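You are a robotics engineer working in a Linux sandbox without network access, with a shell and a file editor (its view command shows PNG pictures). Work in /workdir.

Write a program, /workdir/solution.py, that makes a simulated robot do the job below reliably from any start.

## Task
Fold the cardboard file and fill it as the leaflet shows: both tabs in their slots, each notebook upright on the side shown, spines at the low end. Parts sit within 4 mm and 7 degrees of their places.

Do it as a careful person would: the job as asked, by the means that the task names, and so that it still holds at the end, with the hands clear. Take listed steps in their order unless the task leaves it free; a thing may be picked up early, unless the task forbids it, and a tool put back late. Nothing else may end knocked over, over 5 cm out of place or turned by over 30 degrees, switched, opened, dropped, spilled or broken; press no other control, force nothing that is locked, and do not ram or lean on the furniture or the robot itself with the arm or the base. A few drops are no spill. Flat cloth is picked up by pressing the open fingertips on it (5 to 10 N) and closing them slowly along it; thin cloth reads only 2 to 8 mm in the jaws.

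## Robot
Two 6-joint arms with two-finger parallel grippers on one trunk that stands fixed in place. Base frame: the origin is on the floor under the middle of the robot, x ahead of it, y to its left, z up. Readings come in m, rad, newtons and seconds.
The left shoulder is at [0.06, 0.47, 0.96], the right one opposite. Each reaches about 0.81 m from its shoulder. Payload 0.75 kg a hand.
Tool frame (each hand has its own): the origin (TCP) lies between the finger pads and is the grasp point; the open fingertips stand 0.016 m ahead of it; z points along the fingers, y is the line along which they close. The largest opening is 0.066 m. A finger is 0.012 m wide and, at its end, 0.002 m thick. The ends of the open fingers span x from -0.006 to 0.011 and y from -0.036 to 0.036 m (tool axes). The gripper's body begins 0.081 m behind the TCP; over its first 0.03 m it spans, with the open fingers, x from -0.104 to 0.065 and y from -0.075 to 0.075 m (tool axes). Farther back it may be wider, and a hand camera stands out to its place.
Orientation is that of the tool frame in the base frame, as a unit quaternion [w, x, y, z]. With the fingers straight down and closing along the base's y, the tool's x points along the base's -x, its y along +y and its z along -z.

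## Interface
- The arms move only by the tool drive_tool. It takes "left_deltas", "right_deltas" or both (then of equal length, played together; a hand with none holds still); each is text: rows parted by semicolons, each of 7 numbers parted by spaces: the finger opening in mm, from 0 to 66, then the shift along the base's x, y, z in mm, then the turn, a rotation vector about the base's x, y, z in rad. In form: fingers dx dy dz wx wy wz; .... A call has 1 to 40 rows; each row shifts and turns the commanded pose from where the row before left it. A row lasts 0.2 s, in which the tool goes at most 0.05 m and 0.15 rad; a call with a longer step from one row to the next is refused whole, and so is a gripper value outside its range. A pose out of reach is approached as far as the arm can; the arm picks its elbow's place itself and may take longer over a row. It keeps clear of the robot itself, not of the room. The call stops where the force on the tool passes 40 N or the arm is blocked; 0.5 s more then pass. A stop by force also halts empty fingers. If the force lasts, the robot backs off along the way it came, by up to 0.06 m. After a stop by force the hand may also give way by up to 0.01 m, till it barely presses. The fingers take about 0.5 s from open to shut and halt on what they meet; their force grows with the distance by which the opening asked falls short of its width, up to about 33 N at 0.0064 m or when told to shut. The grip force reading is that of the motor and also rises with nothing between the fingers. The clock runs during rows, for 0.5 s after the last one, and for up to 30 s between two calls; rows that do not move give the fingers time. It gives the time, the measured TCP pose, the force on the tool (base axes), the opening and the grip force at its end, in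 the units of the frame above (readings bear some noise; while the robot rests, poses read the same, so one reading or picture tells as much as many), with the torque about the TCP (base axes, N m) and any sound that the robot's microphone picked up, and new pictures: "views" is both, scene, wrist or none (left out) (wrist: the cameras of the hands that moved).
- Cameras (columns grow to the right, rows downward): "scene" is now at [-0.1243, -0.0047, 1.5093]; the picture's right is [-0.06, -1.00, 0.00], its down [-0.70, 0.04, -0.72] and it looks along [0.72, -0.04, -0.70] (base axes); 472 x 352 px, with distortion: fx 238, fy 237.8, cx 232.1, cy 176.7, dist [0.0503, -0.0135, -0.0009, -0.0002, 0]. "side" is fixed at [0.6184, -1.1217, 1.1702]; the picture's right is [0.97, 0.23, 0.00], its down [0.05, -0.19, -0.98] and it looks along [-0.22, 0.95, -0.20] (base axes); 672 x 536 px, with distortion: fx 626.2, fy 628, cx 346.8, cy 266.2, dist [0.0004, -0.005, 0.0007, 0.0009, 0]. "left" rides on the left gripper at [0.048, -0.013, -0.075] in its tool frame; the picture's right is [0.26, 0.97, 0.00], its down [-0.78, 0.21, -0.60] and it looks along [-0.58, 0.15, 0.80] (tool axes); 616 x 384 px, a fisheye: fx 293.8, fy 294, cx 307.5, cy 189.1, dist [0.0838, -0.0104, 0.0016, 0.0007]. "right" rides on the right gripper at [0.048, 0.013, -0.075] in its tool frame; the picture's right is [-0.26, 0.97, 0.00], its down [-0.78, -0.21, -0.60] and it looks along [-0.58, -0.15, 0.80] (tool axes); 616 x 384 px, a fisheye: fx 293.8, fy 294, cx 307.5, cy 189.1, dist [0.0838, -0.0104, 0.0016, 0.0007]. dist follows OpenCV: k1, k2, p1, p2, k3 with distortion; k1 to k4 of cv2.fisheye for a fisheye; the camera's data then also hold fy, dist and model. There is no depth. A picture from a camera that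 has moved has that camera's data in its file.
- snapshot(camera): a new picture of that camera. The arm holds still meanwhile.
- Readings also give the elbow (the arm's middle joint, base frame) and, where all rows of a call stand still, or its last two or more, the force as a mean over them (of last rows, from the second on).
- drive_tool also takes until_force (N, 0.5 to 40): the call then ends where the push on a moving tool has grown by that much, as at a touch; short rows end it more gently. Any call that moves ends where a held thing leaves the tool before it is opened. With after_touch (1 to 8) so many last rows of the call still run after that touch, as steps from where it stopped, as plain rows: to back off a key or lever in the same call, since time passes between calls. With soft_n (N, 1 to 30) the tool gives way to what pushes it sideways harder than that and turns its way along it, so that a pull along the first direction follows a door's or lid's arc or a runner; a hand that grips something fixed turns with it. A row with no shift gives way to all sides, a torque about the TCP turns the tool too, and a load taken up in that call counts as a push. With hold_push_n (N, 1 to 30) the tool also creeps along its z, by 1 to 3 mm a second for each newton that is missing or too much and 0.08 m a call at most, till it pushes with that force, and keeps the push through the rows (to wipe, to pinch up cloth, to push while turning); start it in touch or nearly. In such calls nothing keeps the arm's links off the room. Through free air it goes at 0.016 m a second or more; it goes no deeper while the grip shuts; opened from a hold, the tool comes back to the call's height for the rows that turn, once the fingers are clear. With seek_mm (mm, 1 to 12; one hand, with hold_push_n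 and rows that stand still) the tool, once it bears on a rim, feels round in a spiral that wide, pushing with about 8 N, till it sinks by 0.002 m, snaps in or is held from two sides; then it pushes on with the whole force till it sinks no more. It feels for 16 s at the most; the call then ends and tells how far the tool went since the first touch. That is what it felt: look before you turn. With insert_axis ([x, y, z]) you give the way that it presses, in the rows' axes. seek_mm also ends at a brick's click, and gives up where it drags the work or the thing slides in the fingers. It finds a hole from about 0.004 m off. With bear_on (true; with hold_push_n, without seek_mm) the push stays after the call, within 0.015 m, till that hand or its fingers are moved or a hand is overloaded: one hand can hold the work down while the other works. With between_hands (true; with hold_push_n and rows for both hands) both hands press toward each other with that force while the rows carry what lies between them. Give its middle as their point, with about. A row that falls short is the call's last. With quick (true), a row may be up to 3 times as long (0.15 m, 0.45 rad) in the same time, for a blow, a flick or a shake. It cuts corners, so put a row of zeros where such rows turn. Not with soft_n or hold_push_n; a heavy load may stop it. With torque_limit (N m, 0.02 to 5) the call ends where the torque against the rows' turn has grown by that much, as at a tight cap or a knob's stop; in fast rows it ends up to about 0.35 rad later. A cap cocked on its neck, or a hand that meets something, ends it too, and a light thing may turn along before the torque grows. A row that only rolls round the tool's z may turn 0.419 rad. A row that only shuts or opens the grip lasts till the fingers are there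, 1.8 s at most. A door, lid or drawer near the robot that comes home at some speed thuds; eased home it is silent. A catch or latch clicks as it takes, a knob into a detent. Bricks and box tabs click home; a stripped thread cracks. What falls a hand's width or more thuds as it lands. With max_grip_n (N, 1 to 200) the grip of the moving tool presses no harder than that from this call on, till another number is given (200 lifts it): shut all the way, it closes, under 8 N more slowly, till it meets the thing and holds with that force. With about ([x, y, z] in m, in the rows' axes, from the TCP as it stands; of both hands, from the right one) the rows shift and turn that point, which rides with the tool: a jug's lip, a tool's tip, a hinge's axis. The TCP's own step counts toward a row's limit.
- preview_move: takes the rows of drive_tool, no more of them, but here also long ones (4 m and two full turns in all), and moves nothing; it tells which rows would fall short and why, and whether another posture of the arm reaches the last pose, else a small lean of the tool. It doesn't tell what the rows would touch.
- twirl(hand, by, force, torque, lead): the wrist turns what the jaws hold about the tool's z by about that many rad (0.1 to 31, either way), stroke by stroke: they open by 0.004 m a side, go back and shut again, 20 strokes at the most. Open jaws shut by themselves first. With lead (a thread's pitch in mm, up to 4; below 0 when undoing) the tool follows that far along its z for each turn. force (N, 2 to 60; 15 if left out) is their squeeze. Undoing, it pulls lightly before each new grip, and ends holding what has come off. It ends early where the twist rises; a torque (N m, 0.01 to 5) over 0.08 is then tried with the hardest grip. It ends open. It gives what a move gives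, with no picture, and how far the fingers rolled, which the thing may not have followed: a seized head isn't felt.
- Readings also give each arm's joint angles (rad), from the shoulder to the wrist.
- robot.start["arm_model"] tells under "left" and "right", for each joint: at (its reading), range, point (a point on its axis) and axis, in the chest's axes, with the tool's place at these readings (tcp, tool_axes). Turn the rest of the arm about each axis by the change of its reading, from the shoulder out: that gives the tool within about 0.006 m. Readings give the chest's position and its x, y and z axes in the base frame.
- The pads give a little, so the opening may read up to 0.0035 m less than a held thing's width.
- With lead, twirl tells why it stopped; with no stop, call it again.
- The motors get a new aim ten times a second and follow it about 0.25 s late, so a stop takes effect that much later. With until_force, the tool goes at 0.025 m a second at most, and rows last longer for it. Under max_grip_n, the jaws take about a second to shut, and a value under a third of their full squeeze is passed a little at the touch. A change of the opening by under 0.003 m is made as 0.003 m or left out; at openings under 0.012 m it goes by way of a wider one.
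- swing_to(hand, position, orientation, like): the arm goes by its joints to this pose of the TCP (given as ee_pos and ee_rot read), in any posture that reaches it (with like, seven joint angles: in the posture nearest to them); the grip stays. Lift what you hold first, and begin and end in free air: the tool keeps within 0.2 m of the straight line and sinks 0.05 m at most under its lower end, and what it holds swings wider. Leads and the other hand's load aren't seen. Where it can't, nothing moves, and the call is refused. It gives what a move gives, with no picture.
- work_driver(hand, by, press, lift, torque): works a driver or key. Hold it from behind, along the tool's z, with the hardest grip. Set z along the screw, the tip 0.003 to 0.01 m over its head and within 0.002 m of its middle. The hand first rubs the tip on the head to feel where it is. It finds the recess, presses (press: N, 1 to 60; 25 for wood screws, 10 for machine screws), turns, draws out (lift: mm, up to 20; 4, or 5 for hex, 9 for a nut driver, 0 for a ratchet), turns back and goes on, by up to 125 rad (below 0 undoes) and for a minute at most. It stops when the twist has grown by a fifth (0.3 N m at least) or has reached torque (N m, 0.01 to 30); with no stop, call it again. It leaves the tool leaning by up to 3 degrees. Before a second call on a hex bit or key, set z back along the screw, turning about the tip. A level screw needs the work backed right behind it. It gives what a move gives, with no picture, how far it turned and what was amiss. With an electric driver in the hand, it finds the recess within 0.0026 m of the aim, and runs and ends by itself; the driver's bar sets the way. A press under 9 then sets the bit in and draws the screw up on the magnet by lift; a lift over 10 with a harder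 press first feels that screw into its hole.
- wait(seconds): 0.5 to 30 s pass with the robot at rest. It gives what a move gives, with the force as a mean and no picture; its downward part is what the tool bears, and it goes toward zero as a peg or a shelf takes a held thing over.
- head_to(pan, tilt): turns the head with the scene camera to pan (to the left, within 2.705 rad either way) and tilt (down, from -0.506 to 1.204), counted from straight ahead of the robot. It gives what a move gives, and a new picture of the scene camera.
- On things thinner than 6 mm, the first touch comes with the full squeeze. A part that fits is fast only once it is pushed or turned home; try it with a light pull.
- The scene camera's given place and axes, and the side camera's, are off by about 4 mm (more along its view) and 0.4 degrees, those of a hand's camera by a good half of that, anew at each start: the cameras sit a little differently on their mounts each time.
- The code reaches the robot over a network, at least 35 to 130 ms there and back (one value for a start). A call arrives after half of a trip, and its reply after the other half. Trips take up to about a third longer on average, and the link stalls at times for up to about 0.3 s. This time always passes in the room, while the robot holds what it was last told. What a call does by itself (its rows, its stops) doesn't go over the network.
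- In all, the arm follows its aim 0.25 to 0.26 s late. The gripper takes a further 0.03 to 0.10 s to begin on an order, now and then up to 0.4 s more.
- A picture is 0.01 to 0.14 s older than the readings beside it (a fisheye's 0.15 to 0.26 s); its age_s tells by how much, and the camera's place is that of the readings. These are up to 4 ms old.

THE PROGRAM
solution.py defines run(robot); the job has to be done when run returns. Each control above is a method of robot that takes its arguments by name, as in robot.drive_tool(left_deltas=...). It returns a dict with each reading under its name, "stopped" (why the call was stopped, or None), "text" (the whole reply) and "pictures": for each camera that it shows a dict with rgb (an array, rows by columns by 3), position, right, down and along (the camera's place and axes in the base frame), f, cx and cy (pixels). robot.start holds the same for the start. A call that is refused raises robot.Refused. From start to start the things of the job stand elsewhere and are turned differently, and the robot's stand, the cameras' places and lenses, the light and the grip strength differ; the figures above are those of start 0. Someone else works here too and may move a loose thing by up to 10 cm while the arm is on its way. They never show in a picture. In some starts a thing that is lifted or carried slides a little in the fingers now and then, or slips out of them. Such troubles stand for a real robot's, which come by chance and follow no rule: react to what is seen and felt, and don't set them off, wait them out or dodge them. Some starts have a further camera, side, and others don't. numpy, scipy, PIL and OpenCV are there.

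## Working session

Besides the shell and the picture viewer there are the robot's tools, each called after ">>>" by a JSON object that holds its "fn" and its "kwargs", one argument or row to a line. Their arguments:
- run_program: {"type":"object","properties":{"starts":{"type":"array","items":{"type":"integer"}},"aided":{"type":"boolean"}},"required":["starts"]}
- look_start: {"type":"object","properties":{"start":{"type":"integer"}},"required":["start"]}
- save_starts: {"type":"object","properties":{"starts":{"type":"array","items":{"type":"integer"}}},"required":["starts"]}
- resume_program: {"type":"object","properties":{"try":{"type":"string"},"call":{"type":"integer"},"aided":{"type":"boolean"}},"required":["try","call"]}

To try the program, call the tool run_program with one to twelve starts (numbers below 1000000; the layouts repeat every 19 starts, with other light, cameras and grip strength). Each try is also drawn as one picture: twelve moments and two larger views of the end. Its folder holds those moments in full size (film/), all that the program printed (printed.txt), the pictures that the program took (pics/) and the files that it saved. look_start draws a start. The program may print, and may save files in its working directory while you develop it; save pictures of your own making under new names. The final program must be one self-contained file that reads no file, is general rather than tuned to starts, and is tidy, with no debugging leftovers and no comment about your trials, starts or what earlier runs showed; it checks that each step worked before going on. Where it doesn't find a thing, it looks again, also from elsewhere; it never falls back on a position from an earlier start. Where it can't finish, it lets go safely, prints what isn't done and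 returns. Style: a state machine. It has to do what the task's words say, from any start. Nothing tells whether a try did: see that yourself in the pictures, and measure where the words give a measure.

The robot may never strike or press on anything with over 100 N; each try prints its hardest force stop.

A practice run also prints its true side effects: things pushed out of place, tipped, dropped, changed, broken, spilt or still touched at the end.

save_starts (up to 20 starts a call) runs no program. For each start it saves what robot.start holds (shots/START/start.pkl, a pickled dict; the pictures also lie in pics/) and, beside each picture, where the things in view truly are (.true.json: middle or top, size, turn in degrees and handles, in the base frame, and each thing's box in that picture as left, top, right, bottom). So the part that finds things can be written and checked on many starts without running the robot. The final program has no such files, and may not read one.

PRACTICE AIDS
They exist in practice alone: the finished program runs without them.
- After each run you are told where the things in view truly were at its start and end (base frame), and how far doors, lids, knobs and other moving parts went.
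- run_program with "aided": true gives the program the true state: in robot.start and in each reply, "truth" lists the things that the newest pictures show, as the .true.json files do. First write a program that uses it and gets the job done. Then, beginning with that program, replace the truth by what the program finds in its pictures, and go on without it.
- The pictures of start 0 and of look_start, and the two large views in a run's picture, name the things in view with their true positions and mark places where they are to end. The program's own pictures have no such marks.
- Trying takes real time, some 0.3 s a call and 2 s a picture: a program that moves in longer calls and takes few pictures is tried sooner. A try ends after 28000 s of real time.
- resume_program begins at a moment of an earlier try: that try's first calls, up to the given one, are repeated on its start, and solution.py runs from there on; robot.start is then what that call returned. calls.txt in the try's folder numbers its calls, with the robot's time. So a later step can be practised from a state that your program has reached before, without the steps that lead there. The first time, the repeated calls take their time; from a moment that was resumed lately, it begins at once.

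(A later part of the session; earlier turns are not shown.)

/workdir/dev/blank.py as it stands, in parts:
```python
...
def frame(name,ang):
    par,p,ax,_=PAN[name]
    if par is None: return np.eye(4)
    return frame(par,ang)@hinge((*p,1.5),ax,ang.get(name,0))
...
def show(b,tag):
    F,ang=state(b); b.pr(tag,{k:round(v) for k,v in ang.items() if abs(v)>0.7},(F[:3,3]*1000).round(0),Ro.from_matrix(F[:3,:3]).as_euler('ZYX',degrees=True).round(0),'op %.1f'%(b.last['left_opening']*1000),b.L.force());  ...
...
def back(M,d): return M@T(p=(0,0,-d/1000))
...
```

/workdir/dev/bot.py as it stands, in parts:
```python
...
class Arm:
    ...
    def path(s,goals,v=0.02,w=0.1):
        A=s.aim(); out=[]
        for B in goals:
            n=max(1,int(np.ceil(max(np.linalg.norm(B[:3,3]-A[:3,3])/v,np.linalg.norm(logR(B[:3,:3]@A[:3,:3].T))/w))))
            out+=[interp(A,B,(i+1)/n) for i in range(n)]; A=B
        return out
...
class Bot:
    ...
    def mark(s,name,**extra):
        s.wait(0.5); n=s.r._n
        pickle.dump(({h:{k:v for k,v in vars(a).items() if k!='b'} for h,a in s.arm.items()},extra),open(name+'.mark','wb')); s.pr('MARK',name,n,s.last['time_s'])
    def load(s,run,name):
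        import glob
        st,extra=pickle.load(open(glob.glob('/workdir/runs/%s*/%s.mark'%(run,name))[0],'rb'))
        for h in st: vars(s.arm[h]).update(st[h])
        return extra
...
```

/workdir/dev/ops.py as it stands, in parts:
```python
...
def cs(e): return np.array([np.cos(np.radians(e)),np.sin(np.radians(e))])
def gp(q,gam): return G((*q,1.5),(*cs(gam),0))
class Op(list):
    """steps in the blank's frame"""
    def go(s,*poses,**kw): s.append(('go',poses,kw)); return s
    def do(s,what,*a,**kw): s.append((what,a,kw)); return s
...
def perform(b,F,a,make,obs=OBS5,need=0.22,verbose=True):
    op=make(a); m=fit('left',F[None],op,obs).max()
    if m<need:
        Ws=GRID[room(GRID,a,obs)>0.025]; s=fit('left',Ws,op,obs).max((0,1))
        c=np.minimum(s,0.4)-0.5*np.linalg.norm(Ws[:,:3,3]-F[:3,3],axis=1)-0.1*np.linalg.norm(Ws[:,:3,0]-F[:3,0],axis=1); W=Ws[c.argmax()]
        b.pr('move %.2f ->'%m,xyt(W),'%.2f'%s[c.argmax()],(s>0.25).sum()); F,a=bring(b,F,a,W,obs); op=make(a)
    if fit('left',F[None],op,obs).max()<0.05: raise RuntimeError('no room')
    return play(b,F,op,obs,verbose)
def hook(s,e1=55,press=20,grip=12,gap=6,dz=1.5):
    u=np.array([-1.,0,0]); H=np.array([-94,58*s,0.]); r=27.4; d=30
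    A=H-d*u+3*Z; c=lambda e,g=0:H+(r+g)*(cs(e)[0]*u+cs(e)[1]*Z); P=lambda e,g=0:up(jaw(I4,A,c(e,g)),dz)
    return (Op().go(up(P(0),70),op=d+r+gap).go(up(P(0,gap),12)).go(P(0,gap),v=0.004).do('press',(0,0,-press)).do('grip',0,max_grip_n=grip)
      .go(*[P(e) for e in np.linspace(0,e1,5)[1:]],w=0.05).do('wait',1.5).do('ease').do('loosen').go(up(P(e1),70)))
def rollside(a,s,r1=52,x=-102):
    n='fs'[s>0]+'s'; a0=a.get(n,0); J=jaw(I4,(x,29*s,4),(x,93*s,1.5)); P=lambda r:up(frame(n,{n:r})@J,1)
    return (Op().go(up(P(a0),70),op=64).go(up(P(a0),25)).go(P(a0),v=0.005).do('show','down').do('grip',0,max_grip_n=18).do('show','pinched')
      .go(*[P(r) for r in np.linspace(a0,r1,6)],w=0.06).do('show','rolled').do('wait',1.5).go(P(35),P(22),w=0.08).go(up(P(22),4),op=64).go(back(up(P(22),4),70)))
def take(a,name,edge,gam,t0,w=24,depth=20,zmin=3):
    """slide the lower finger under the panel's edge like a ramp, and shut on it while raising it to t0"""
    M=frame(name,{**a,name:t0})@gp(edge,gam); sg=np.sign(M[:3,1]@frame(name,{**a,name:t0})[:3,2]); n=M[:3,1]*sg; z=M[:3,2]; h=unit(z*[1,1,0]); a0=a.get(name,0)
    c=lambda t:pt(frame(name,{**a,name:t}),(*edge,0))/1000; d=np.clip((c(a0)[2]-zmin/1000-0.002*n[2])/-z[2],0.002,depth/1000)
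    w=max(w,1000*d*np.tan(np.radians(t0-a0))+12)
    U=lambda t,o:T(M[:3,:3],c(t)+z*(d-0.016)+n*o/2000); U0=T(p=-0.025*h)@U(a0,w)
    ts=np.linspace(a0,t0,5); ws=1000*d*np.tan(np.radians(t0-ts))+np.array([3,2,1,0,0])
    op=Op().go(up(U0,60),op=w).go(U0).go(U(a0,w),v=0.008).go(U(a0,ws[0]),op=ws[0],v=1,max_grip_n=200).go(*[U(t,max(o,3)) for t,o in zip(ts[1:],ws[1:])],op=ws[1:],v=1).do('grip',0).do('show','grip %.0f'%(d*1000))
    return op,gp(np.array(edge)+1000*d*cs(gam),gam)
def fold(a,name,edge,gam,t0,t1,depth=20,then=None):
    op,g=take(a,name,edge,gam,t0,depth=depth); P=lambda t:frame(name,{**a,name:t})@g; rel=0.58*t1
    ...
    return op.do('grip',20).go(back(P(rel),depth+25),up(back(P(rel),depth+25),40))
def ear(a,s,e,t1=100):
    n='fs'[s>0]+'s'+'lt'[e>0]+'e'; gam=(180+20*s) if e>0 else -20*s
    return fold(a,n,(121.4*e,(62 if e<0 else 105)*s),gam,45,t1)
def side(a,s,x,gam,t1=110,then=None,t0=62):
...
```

```bash
cd /workdir; dev/o; grep wait runs/043*/calls.txt | tr '\n' ' '
```

```text
/workdir/runs/043_start5
begin {} [381. 287. 740.] [-89.   0.  -0.] op 65.6 [-0.2 -0.4 -4.5]
margin 0.43 0 0
done {'fsle': 30} [380. 287. 740.] [-89.   0.  -0.] op 50.3 [-1.6  1.2 -4.2]
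margin 0.39 0 0
  down {'fsle': 30} [380. 287. 740.] [-89.   0.  -0.] op 64.3 [ 1.2 -1.1  2.9]
      tip [-103.   -61.4    2.9] err [-0.4  1.  -0.8  0.2  0.2 -0.1]
  pinched {'fsle': 27} [386. 291. 740.] [-84.  -0.  -0.] op 47.9 [ 1.5 -0.7  7.8]
      tip [-106.1  -57.3    2.5] err [-0.8  1.4 -1.3  0.1 -0.  -0.3]
  rolled {'fsle': 59, 'ss': 3, 'fs': 38} [394. 288. 742.] [-81.   0.  -3.] op 46.2 [-8.3  0.3  5.6]
      tip [-107.7  -48.1   23.9] err [ 0.4 -0.9  1.8 -0.5 -0.1 -0.3]
done {'lwt': 1, 'fsle': 31, 'fs': 17} [392. 289. 740.] [-83.   0.  -0.] op 64.3 [-0.8 -0.2 -4.1]
margin 0.58 0 0
done {'lwt': 1, 'ssle': 29, 'fsle': 31, 'fs': 17} [391. 287. 740.] [-83.  -0.   0.] op 48.6 [-1.3  0.2 -4.1]
move -1.00 -> [  0.41   0.22 -70.  ] 0.40 193
margin 0.48 0 0
done {'ssle': 29, 'fsle': 31, 'fs': 17} [411. 226. 740.] [-69.  -0.  -0.] op 66.0 [-1.3  0.4 -5. ]
margin 0.41 0 0
  down {'ssle': 29, 'fsle': 31, 'fs': 17} [411. 226. 740.] [-69.   0.  -0.] op 66.0 [ 2.2 -1.1  2.8]
      tip [-101.2   59.9    3.6] err [-0.8 -1.1  0.  -0.2 -0.1 -0.1]
  pinched {'ssle': 28, 'fsle': 31, 'fs': 16} [405. 225. 740.] [-72.   0.  -0.] op 46.9 [-2.9  1.1  4.5]
      tip [-103.4   59.3    3.4] err [-1.2 -1.4  0.2 -0.3  0.   0.1]
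  TEXT ['stopped in row 20 (left hand): the held thing left the tool; the commanded pose is now the measured one']
  rolled {'ssle': 29, 'fsle': 31, 'fs': 16} [403. 224. 740.] [-76.  -0.   0.] op 0.0 [-0.9  0.8  0.6]
      tip [-108.5   45.9   23.8] err [0. 0. 0. 0. 0. 0.]
done {'ssle': 22, 'fsle': 31, 'fs': 16} [399. 220. 740.] [-74.   0.   0.] op 63.6 [ 5.  -2.6 -2.8]
MARK rolled 62 104.6
10 12.7 s wait 19 30.3 s wait 32 47.1 s wait 44 69.1 s wait 66 99.0 s wait 71 104.6 s wait 
```

```bash
cd /workdir; python3 - <<'E'
s=open('dev/ops.py').read()
i=s.index('def rollside('); j=s.index('def take(')
s=s[:i]+'''def rollside(a,s,r1=58,lean=12):
    k='fs'[s>0]; n=k+'s'; a0=a.get(n,0); e=a[n+'le']
    J=frame(n+'le',{n+'le':e})@G((-94-8,58*s,1.5),(cs(lean)[0],s*cs(lean)[1],0),(0,1,0)); P=lambda r:frame(n,{n:r})@J; r1-=lean
    return (Op().go(back(P(a0),70),op=64).go(back(P(a0),35)).go(P(a0),v=0.006).do('show','down').do('grip',0,max_grip_n=22).do('show','pinched')
      .go(*[P(r) for r in np.linspace(a0,r1,6)],w=0.06).do('show','rolled').do('wait',1.5).go(P(28),P(16),w=0.08).do('grip',64).go(back(P(16),70)))
'''+s[j:]
s=s.replace("def ear(a,s,e,t1=100):","def ear(a,s,e,t1=100,t0=45,skew=20):").replace("gam=(180+20*s) if e>0 else -20*s","gam=(180+skew*s) if e>0 else -skew*s").replace("gam,45,t1)","gam,t0,t1)")
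open('dev/ops.py','w').write(s)
E
cat > solution.py <<'E'
import sys; sys.path.insert(0,'/workdir/dev')
from ops import *
def run(robot):
    b=Bot(robot,OFF5); L,R=b.L,b.R
    b.load('033','flat'); F,a=show(b,'begin'); s=-1
    F,a=perform(b,F,a,lambda a:hook(s,65)); F,a=perform(b,F,a,lambda a:ear(a,s,-1,135,55,0))
    if a['fsle']<60: return
    F,a=perform(b,F,a,lambda a:rollside(a,s))
    b.mark('rolled')
    if a['fs']<12: return
    F,a=perform(b,F,a,lambda a:ear(a,s,1))
    b.mark('ears')
E
```

```text
(no output)
```

>>> {"fn": "resume_program", "kwargs": {
  "try": "033_start5",
  "call": 10,
  "aided": true
}}

```text
start 5: the program ran to its end; ended at 56 s after 27 calls; force stops 0; side effects: none; picture: runs/044_start5/film.png
truly, at the start (base frame, m): cardboard file middle [0.419, 0.108, 0.741], turned -96.0 degrees; orange notebook middle [0.377, -0.295, 0.842], turned -5.0 degrees; green notebook middle [0.371, -0.367, 0.855], turned -5.0 degrees; cardboard file first side middle [0.337, 0.104, 0.741], turned to -0.0 degrees (shut 90.0, open 0.0); cardboard file first side tall ear middle [0.319, 0.01, 0.741], turned to 0.0 degrees (shut 90.0, open 0.0); cardboard file tall outer wall middle [0.403, -0.049, 0.741], turned to 0.0 degrees (shut 90.0, open 0.0); notebook rack middle [0.374, -0.331, 0.775], turned -95.0 degrees; cardboard file second side middle [0.499, 0.088, 0.741], turned to -0.0 degrees (shut 90.0, open 0.0); cardboard file first side low ear middle [0.372, 0.22, 0.741], turned to 0.0 degrees (shut 90.0, open 0.0); cardboard file second side tall ear middle [0.498, -0.008, 0.741], turned to 0.0 degrees (shut 90.0, open 0.0); cardboard file tall wall top middle [0.397, -0.113, 0.741], turned to -0.0 degrees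 (shut 90.0, open 0.0); cardboard file low outer wall middle [0.432, 0.234, 0.741], turned to 0.0 degrees (shut 90.0, open 0.0); cardboard file tall inner wall middle [0.391, -0.175, 0.741], turned to -0.0 degrees (shut 90.0, open 0.0); cardboard file second side low ear middle [0.488, 0.209, 0.741], turned to 0.0 degrees (shut 90.0, open 0.0); cardboard file low wall top middle [0.435, 0.266, 0.741], turned to -0.0 degrees (shut 90.0, open 0.0); cardboard file low inner wall middle [0.438, 0.297, 0.741], turned to -0.0 degrees (shut 90.0, open 0.0)
truly, at the end (base frame, m): cardboard file middle [0.384, 0.26, 0.742], turned -88.0 degrees; orange notebook middle [0.377, -0.295, 0.842], turned -5.0 degrees; green notebook middle [0.371, -0.367, 0.855], turned -5.0 degrees; cardboard file first side low ear middle [0.321, 0.364, 0.747], turned to 24.9 degrees (shut 90.0, open 0.0); cardboard file low outer wall middle [0.379, 0.387, 0.742], turned to 0.3 degrees (shut 90.0, open 0.0); cardboard file low wall top middle [0.378, 0.419, 0.742], turned to -0.2 degrees (shut 90.0, open 0.0); cardboard file low inner wall middle [0.376, 0.451, 0.742], turned to 0.1 degrees (shut 90.0, open 0.0); cardboard file second side low ear middle [0.438, 0.37, 0.742], turned to 0.1 degrees (shut 90.0, open 0.0); cardboard file first side middle [0.303, 0.245, 0.742], turned to -0.0 degrees (shut 90.0, open 0.0); cardboard file second side middle [0.466, 0.252, 0.742], turned to 0.1 degrees (shut 90.0, open 0.0); cardboard file first side tall ear middle [0.299, 0.149, 0.742], turned to 0.0 degrees (shut 90.0, open 0.0); notebook rack middle [0.374, -0.331, 0.775], turned -95.0 degrees; cardboard file second side tall ear middle [0.479, 0.157, 0.742], turned to 0.0 degrees (shut 90.0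, open 0.0); cardboard file tall outer wall middle [0.391, 0.102, 0.742], turned to -0.0 degrees (shut 90.0, open 0.0); cardboard file tall wall top middle [0.393, 0.039, 0.742], turned to 0.1 degrees (shut 90.0, open 0.0); cardboard file tall inner wall middle [0.396, -0.024, 0.742], turned to 0.0 degrees (shut 90.0, open 0.0)
truly, parts that move: cardboard file first side turns from 90 (shut) to 0 (open) degrees: -0 at the start, -0 to 0.4 on the way, -0 at the end; cardboard file first side tall ear turns from 90 (shut) to 0 (open) degrees: 0 at the start, 0 to 0 on the way, 0 at the end; cardboard file tall outer wall turns from 90 (shut) to 0 (open) degrees: 0 at the start, -0.1 to 0 on the way, -0 at the end; cardboard file second side turns from 90 (shut) to 0 (open) degrees: -0 at the start, -0 to 0.2 on the way, 0.1 at the end; cardboard file first side low ear turns from 90 (shut) to 0 (open) degrees: 0 at the start, 0 to 61.9 on the way, 24.9 at the end; cardboard file second side tall ear turns from 90 (shut) to 0 (open) degrees: 0 at the start, 0 to 0 on the way, 0 at the end; cardboard file tall wall top turns from 90 (shut) to 0 (open) degrees: -0 at the start, -0 to 0.1 on the way, 0.1 at the end; cardboard file low outer wall turns from 90 (shut) to 0 (open) degrees: 0 at the start, 0 to 0.3 on the way, 0.3 at the end
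```

```bash
cd /workdir; dev/o; grep wait runs/044*/calls.txt | tr '\n' ' '
```

```text
/workdir/runs/044_start5
begin {} [381. 287. 740.] [-89.   0.  -0.] op 65.6 [-0.2 -0.4 -4.5]
margin 0.43 0 0
done {'fsle': 30} [381. 286. 740.] [-89.   0.  -0.] op 50.7 [-0.8  1.5 -3.2]
margin 0.46 1 0
  grip 12 {'fsle': 34} [380. 278. 740.] [-89.  -0.   0.] op 3.1 [ 4.3  1.3 -1.4]
      tip [-111.8  -60.3   15.6] err [-0.6 -0.3  1.3 -0.1  0.2 -0.1]
  TEXT ['stopped in row 10 (left hand): the held thing left the tool; the commanded pose is now the measured one']
  fold {'fsle': 25} [384. 260. 740.] [-88.  -0.  -0.] op 0.0 [ 1.5 -1.4 -0.4]
      tip [-119.   -61.3   16.9] err [0. 0. 0. 0. 0. 0.]
done {'fsle': 25} [384. 260. 740.] [-88.  -0.  -0.] op 20.1 [-0.4 -1.2 -5.1]
10 12.7 s wait 19 30.8 s wait 33 49.1 s wait 
```

```bash
cd /workdir; python3 - <<'E'
s=open('dev/ops.py').read()
i=s.index('    U=lambda t,o:T(M'); j=s.index('    return op,gp(')
s=s[:i]+'''    U=lambda t,o:T(M[:3,:3],c(t)+z*(d-0.016)+n*o/2000); U0=T(p=-0.025*h)@U(a0,w)
    ts=np.linspace(a0,t0,5); ws=1000*d*np.tan(np.radians(t0-ts))+3; o=np.linspace(w,ws[0],4)[1:]
    op=(Op().go(up(U0,60),op=w).go(U0).go(U(a0,w),v=0.008).do('show','under').go(*[U(a0,x) for x in o],op=o,v=1).do('grip',0,max_grip_n=12).do('show','nip')
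       .go(*[U(t,x) for t,x in zip(ts[1:],ws[1:])],v=1).do('grip',0,max_grip_n=200).do('show','grip %.0f'%(d*1000)))
'''+s[j:]
open('dev/ops.py','w').write(s)
E
sed -i 's/135,55,0/135,48,0/' solution.py
```

```text
(no output)
```

>>> {"fn": "resume_program", "kwargs": {
  "try": "033_start5",
  "call": 10,
  "aided": true
}}

```text
start 5: the program ran to its end; ended at 102 s after 64 calls; force stops 0; side effects: none; picture: runs/045_start5/film.png
truly, at the start (base frame, m): cardboard file middle [0.419, 0.108, 0.741], turned -96.0 degrees; orange notebook middle [0.377, -0.295, 0.842], turned -5.0 degrees; green notebook middle [0.371, -0.367, 0.855], turned -5.0 degrees; cardboard file first side middle [0.337, 0.104, 0.741], turned to -0.0 degrees (shut 90.0, open 0.0); cardboard file first side tall ear middle [0.319, 0.01, 0.741], turned to 0.0 degrees (shut 90.0, open 0.0); cardboard file tall outer wall middle [0.403, -0.049, 0.741], turned to 0.0 degrees (shut 90.0, open 0.0); notebook rack middle [0.374, -0.331, 0.775], turned -95.0 degrees; cardboard file second side middle [0.499, 0.088, 0.741], turned to -0.0 degrees (shut 90.0, open 0.0); cardboard file first side low ear middle [0.372, 0.22, 0.741], turned to 0.0 degrees (shut 90.0, open 0.0); cardboard file second side tall ear middle [0.498, -0.008, 0.741], turned to 0.0 degrees (shut 90.0, open 0.0); cardboard file tall wall top middle [0.397, -0.113, 0.741], turned to -0.0 degrees (shut 90.0, open 0.0); cardboard file low outer wall middle [0.432, 0.234, 0.741], turned to 0.0 degrees (shut 90.0, open 0.0); cardboard file tall inner wall middle [0.391, -0.175, 0.741], turned to -0.0 degrees (shut 90.0, open 0.0); cardboard file second side low ear middle [0.488, 0.209, 0.741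], turned to 0.0 degrees (shut 90.0, open 0.0); cardboard file low wall top middle [0.435, 0.266, 0.741], turned to -0.0 degrees (shut 90.0, open 0.0); cardboard file low inner wall middle [0.438, 0.297, 0.741], turned to -0.0 degrees (shut 90.0, open 0.0)
truly, at the end (base frame, m): cardboard file middle [0.4, 0.293, 0.741], turned -99.0 degrees; orange notebook middle [0.377, -0.295, 0.842], turned -5.0 degrees; green notebook middle [0.371, -0.367, 0.855], turned -5.0 degrees; cardboard file first side tall ear middle [0.301, 0.205, 0.768], turned to 53.6 degrees (shut 90.0, open 0.0); cardboard file tall outer wall middle [0.376, 0.137, 0.742], turned to 0.1 degrees (shut 90.0, open 0.0); cardboard file first side middle [0.319, 0.293, 0.755], turned to 15.9 degrees (shut 90.0, open 0.0); cardboard file tall wall top middle [0.366, 0.073, 0.742], turned to -0.1 degrees (shut 90.0, open 0.0); cardboard file tall inner wall middle [0.357, 0.012, 0.742], turned to -0.1 degrees (shut 90.0, open 0.0); cardboard file second side tall ear middle [0.472, 0.173, 0.742], turned to -0.0 degrees (shut 90.0, open 0.0); cardboard file second side middle [0.479, 0.269, 0.742], turned to 0.0 degrees (shut 90.0, open 0.0); cardboard file first side low ear middle [0.361, 0.398, 0.761], turned to 70.2 degrees (shut 90.0, open 0.0); notebook rack middle [0.374, -0.331, 0.775], turned -95.0 degrees; cardboard file low outer wall middle [0.419, 0.418, 0.742], turned to 0.8 degrees (shut 90.0, open 0.0); cardboard file second side low ear middle [0.474, 0.39, 0.742], turned to 0.1 degrees (shut 90.0, open 0.0); cardboard file low wall top middle [0.424, 0.45, 0.742], turned to 1.0 degrees (shut 90.0, open 0.0); cardboard file low inner wall middle [0.428, 0.481, 0.744], turned to 1.1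 degrees (shut 90.0, open 0.0)
truly, parts that move: cardboard file first side turns from 90 (shut) to 0 (open) degrees: -0 at the start, -0 to 44.2 on the way, 15.9 at the end; cardboard file first side tall ear turns from 90 (shut) to 0 (open) degrees: 0 at the start, 0 to 99.3 on the way, 53.6 at the end; cardboard file tall outer wall turns from 90 (shut) to 0 (open) degrees: 0 at the start, -1 to 0.7 on the way, 0.1 at the end; cardboard file second side turns from 90 (shut) to 0 (open) degrees: -0 at the start, -0.2 to 0.3 on the way, 0 at the end; cardboard file first side low ear turns from 90 (shut) to 0 (open) degrees: 0 at the start, 0 to 134.8 on the way, 70.2 at the end; cardboard file second side tall ear turns from 90 (shut) to 0 (open) degrees: 0 at the start, 0 to 0 on the way, -0 at the end; cardboard file tall wall top turns from 90 (shut) to 0 (open) degrees: -0 at the start, -0.8 to 0.4 on the way, -0.1 at the end; cardboard file low outer wall turns from 90 (shut) to 0 (open) degrees: 0 at the start, 0 to 1.1 on the way, 0.8 at the end
```

```bash
cd /workdir; dev/o; grep wait runs/045*/calls.txt | tr '\n' ' '
```

```text
/workdir/runs/045_start5
begin {} [381. 287. 740.] [-89.   0.  -0.] op 65.6 [-0.2 -0.4 -4.5]
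margin 0.43 0 0
done {'fsle': 29} [380. 286. 740.] [-90.  -0.  -0.] op 50.0 [-0.9  1.8 -4.1]
margin 0.46 1 0
  under {'fsle': 29} [380. 286. 740.] [-90.  -0.  -0.] op 23.1 [ 5.2  2.1 -4.6]
      tip [-101.2  -62.6   11.7] err [-0.5 -0.2 -0.6  0.1  0.3 -0.1]
  nip {'fsle': 28} [380. 286. 740.] [-90.  -0.  -0.] op 6.1 [-4.7 -3.7 11.3]
      tip [-106.4  -61.4    7.4] err [ 0.7 -0.9  0.5 -0.1 -0.  -0.2]
  grip 12 {'fsle': 47} [378. 287. 740.] [-89.   0.  -0.] op 1.7 [ 2.7  0.8 -4.8]
      tip [-101.2  -61.9   13.1] err [-2.4 -1.9  0.5 -0.3  0.5 -0.4]
  fold {'fsle': 135} [380. 287. 740.] [-90.  -0.   0.] op 1.7 [-3.3  5.2  4.1]
      tip [-81.  -62.2  13.3] err [ 0.5 -0.7  0.8  0.2  0.   0.1]
done {'fsle': 75} [379. 289. 740.] [-89.   0.   0.] op 19.7 [-0.9 -0.5 -4.5]
margin 0.36 0 0
  down {'fsle': 74} [379. 289. 740.] [-89.  -0.  -0.] op 62.6 [-0.6  6.3 22.8]
      tip [-97.4 -56.6  12.6] err [ 1.3  1.3  3.3  0.2 -0.3  0.3]
  pinched {'fsle': 71} [380. 288. 740.] [-88.  -0.   0.] op 45.6 [-3.4  3.9 16.1]
      tip [-97.8 -56.4  11.2] err [-0.1 -0.3  2.2 -0.2 -0.2 -0.3]
  rolled {'fsle': 72, 'fs': 44} [383. 287. 741.] [-88.   0.  -0.] op 45.9 [-7.5  1.2  5.7]
      tip [-99.8 -43.8  27.8] err [1.1 0.5 2.5 0.  0.2 0.2]
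done {'liw': 1, 'lwt': 1, 'low': 1, 'fsle': 70, 'fs': 17} [388. 294. 740.] [-95.  -0.   0.] op 63.9 [-1.1 -0.3 -3.9]
MARK rolled 46 77.1
margin 0.25 0 0
  under {'liw': 1, 'lwt': 1, 'fsle': 70, 'fs': 17} [398. 300. 740.] [-99.  -0.   0.] op 30.9 [ 1.9 -7.8 -4.4]
      tip [111.9 -97.5  16.6] err [ 0.6 -0.2 -0.9  0.  -0.1 -0.1]
  nip {'liw': 1, 'lwt': 1, 'fsle': 70, 'fs': 17, 'fste': 17} [396. 300. 746.] [-98.   0.  10.] op 8.8 [-1.   4.6  2.2]
      tip [114.1 -96.3  26.5] err [-0.2 -1.5 -0.2 -0.2  0.1  0.1]
  grip 20 {'liw': 1, 'lwt': 1, 'low': 1, 'fsle': 70, 'fs': 16, 'fste': 44, 'tiw': -1, 'twt': -1} [401. 295. 743.] [-100.   -0.    5.] op 2.0 [ 1.  -4.9 -3.4]
      tip [109.5 -94.2  33.2] err [ 0.2  3.2  1.2  1.   0.1 -0.2]
  fold {'liw': 1, 'lwt': 1, 'low': 1, 'fsle': 70, 'fs': 16, 'fste': 99} [391. 298. 744.] [-93.  -0.   7.] op 1.7 [ 4.1 -4.6 -3.5]
      tip [ 95.7 -93.8  36.3] err [ 0.  -0.3 -0.4  0.3  0.  -0.6]
done {'liw': 1, 'lwt': 1, 'low': 1, 'fsle': 70, 'fs': 16, 'fste': 54} [400. 293. 740.] [-99.  -0.   0.] op 19.7 [ 0.2  1.3 -4.2]
MARK ears 65 101.8
10 12.7 s wait 19 30.2 s wait 36 52.3 s wait 50 71.7 s wait 55 77.1 s wait 69 95.7 s wait 74 101.8 s wait 
```

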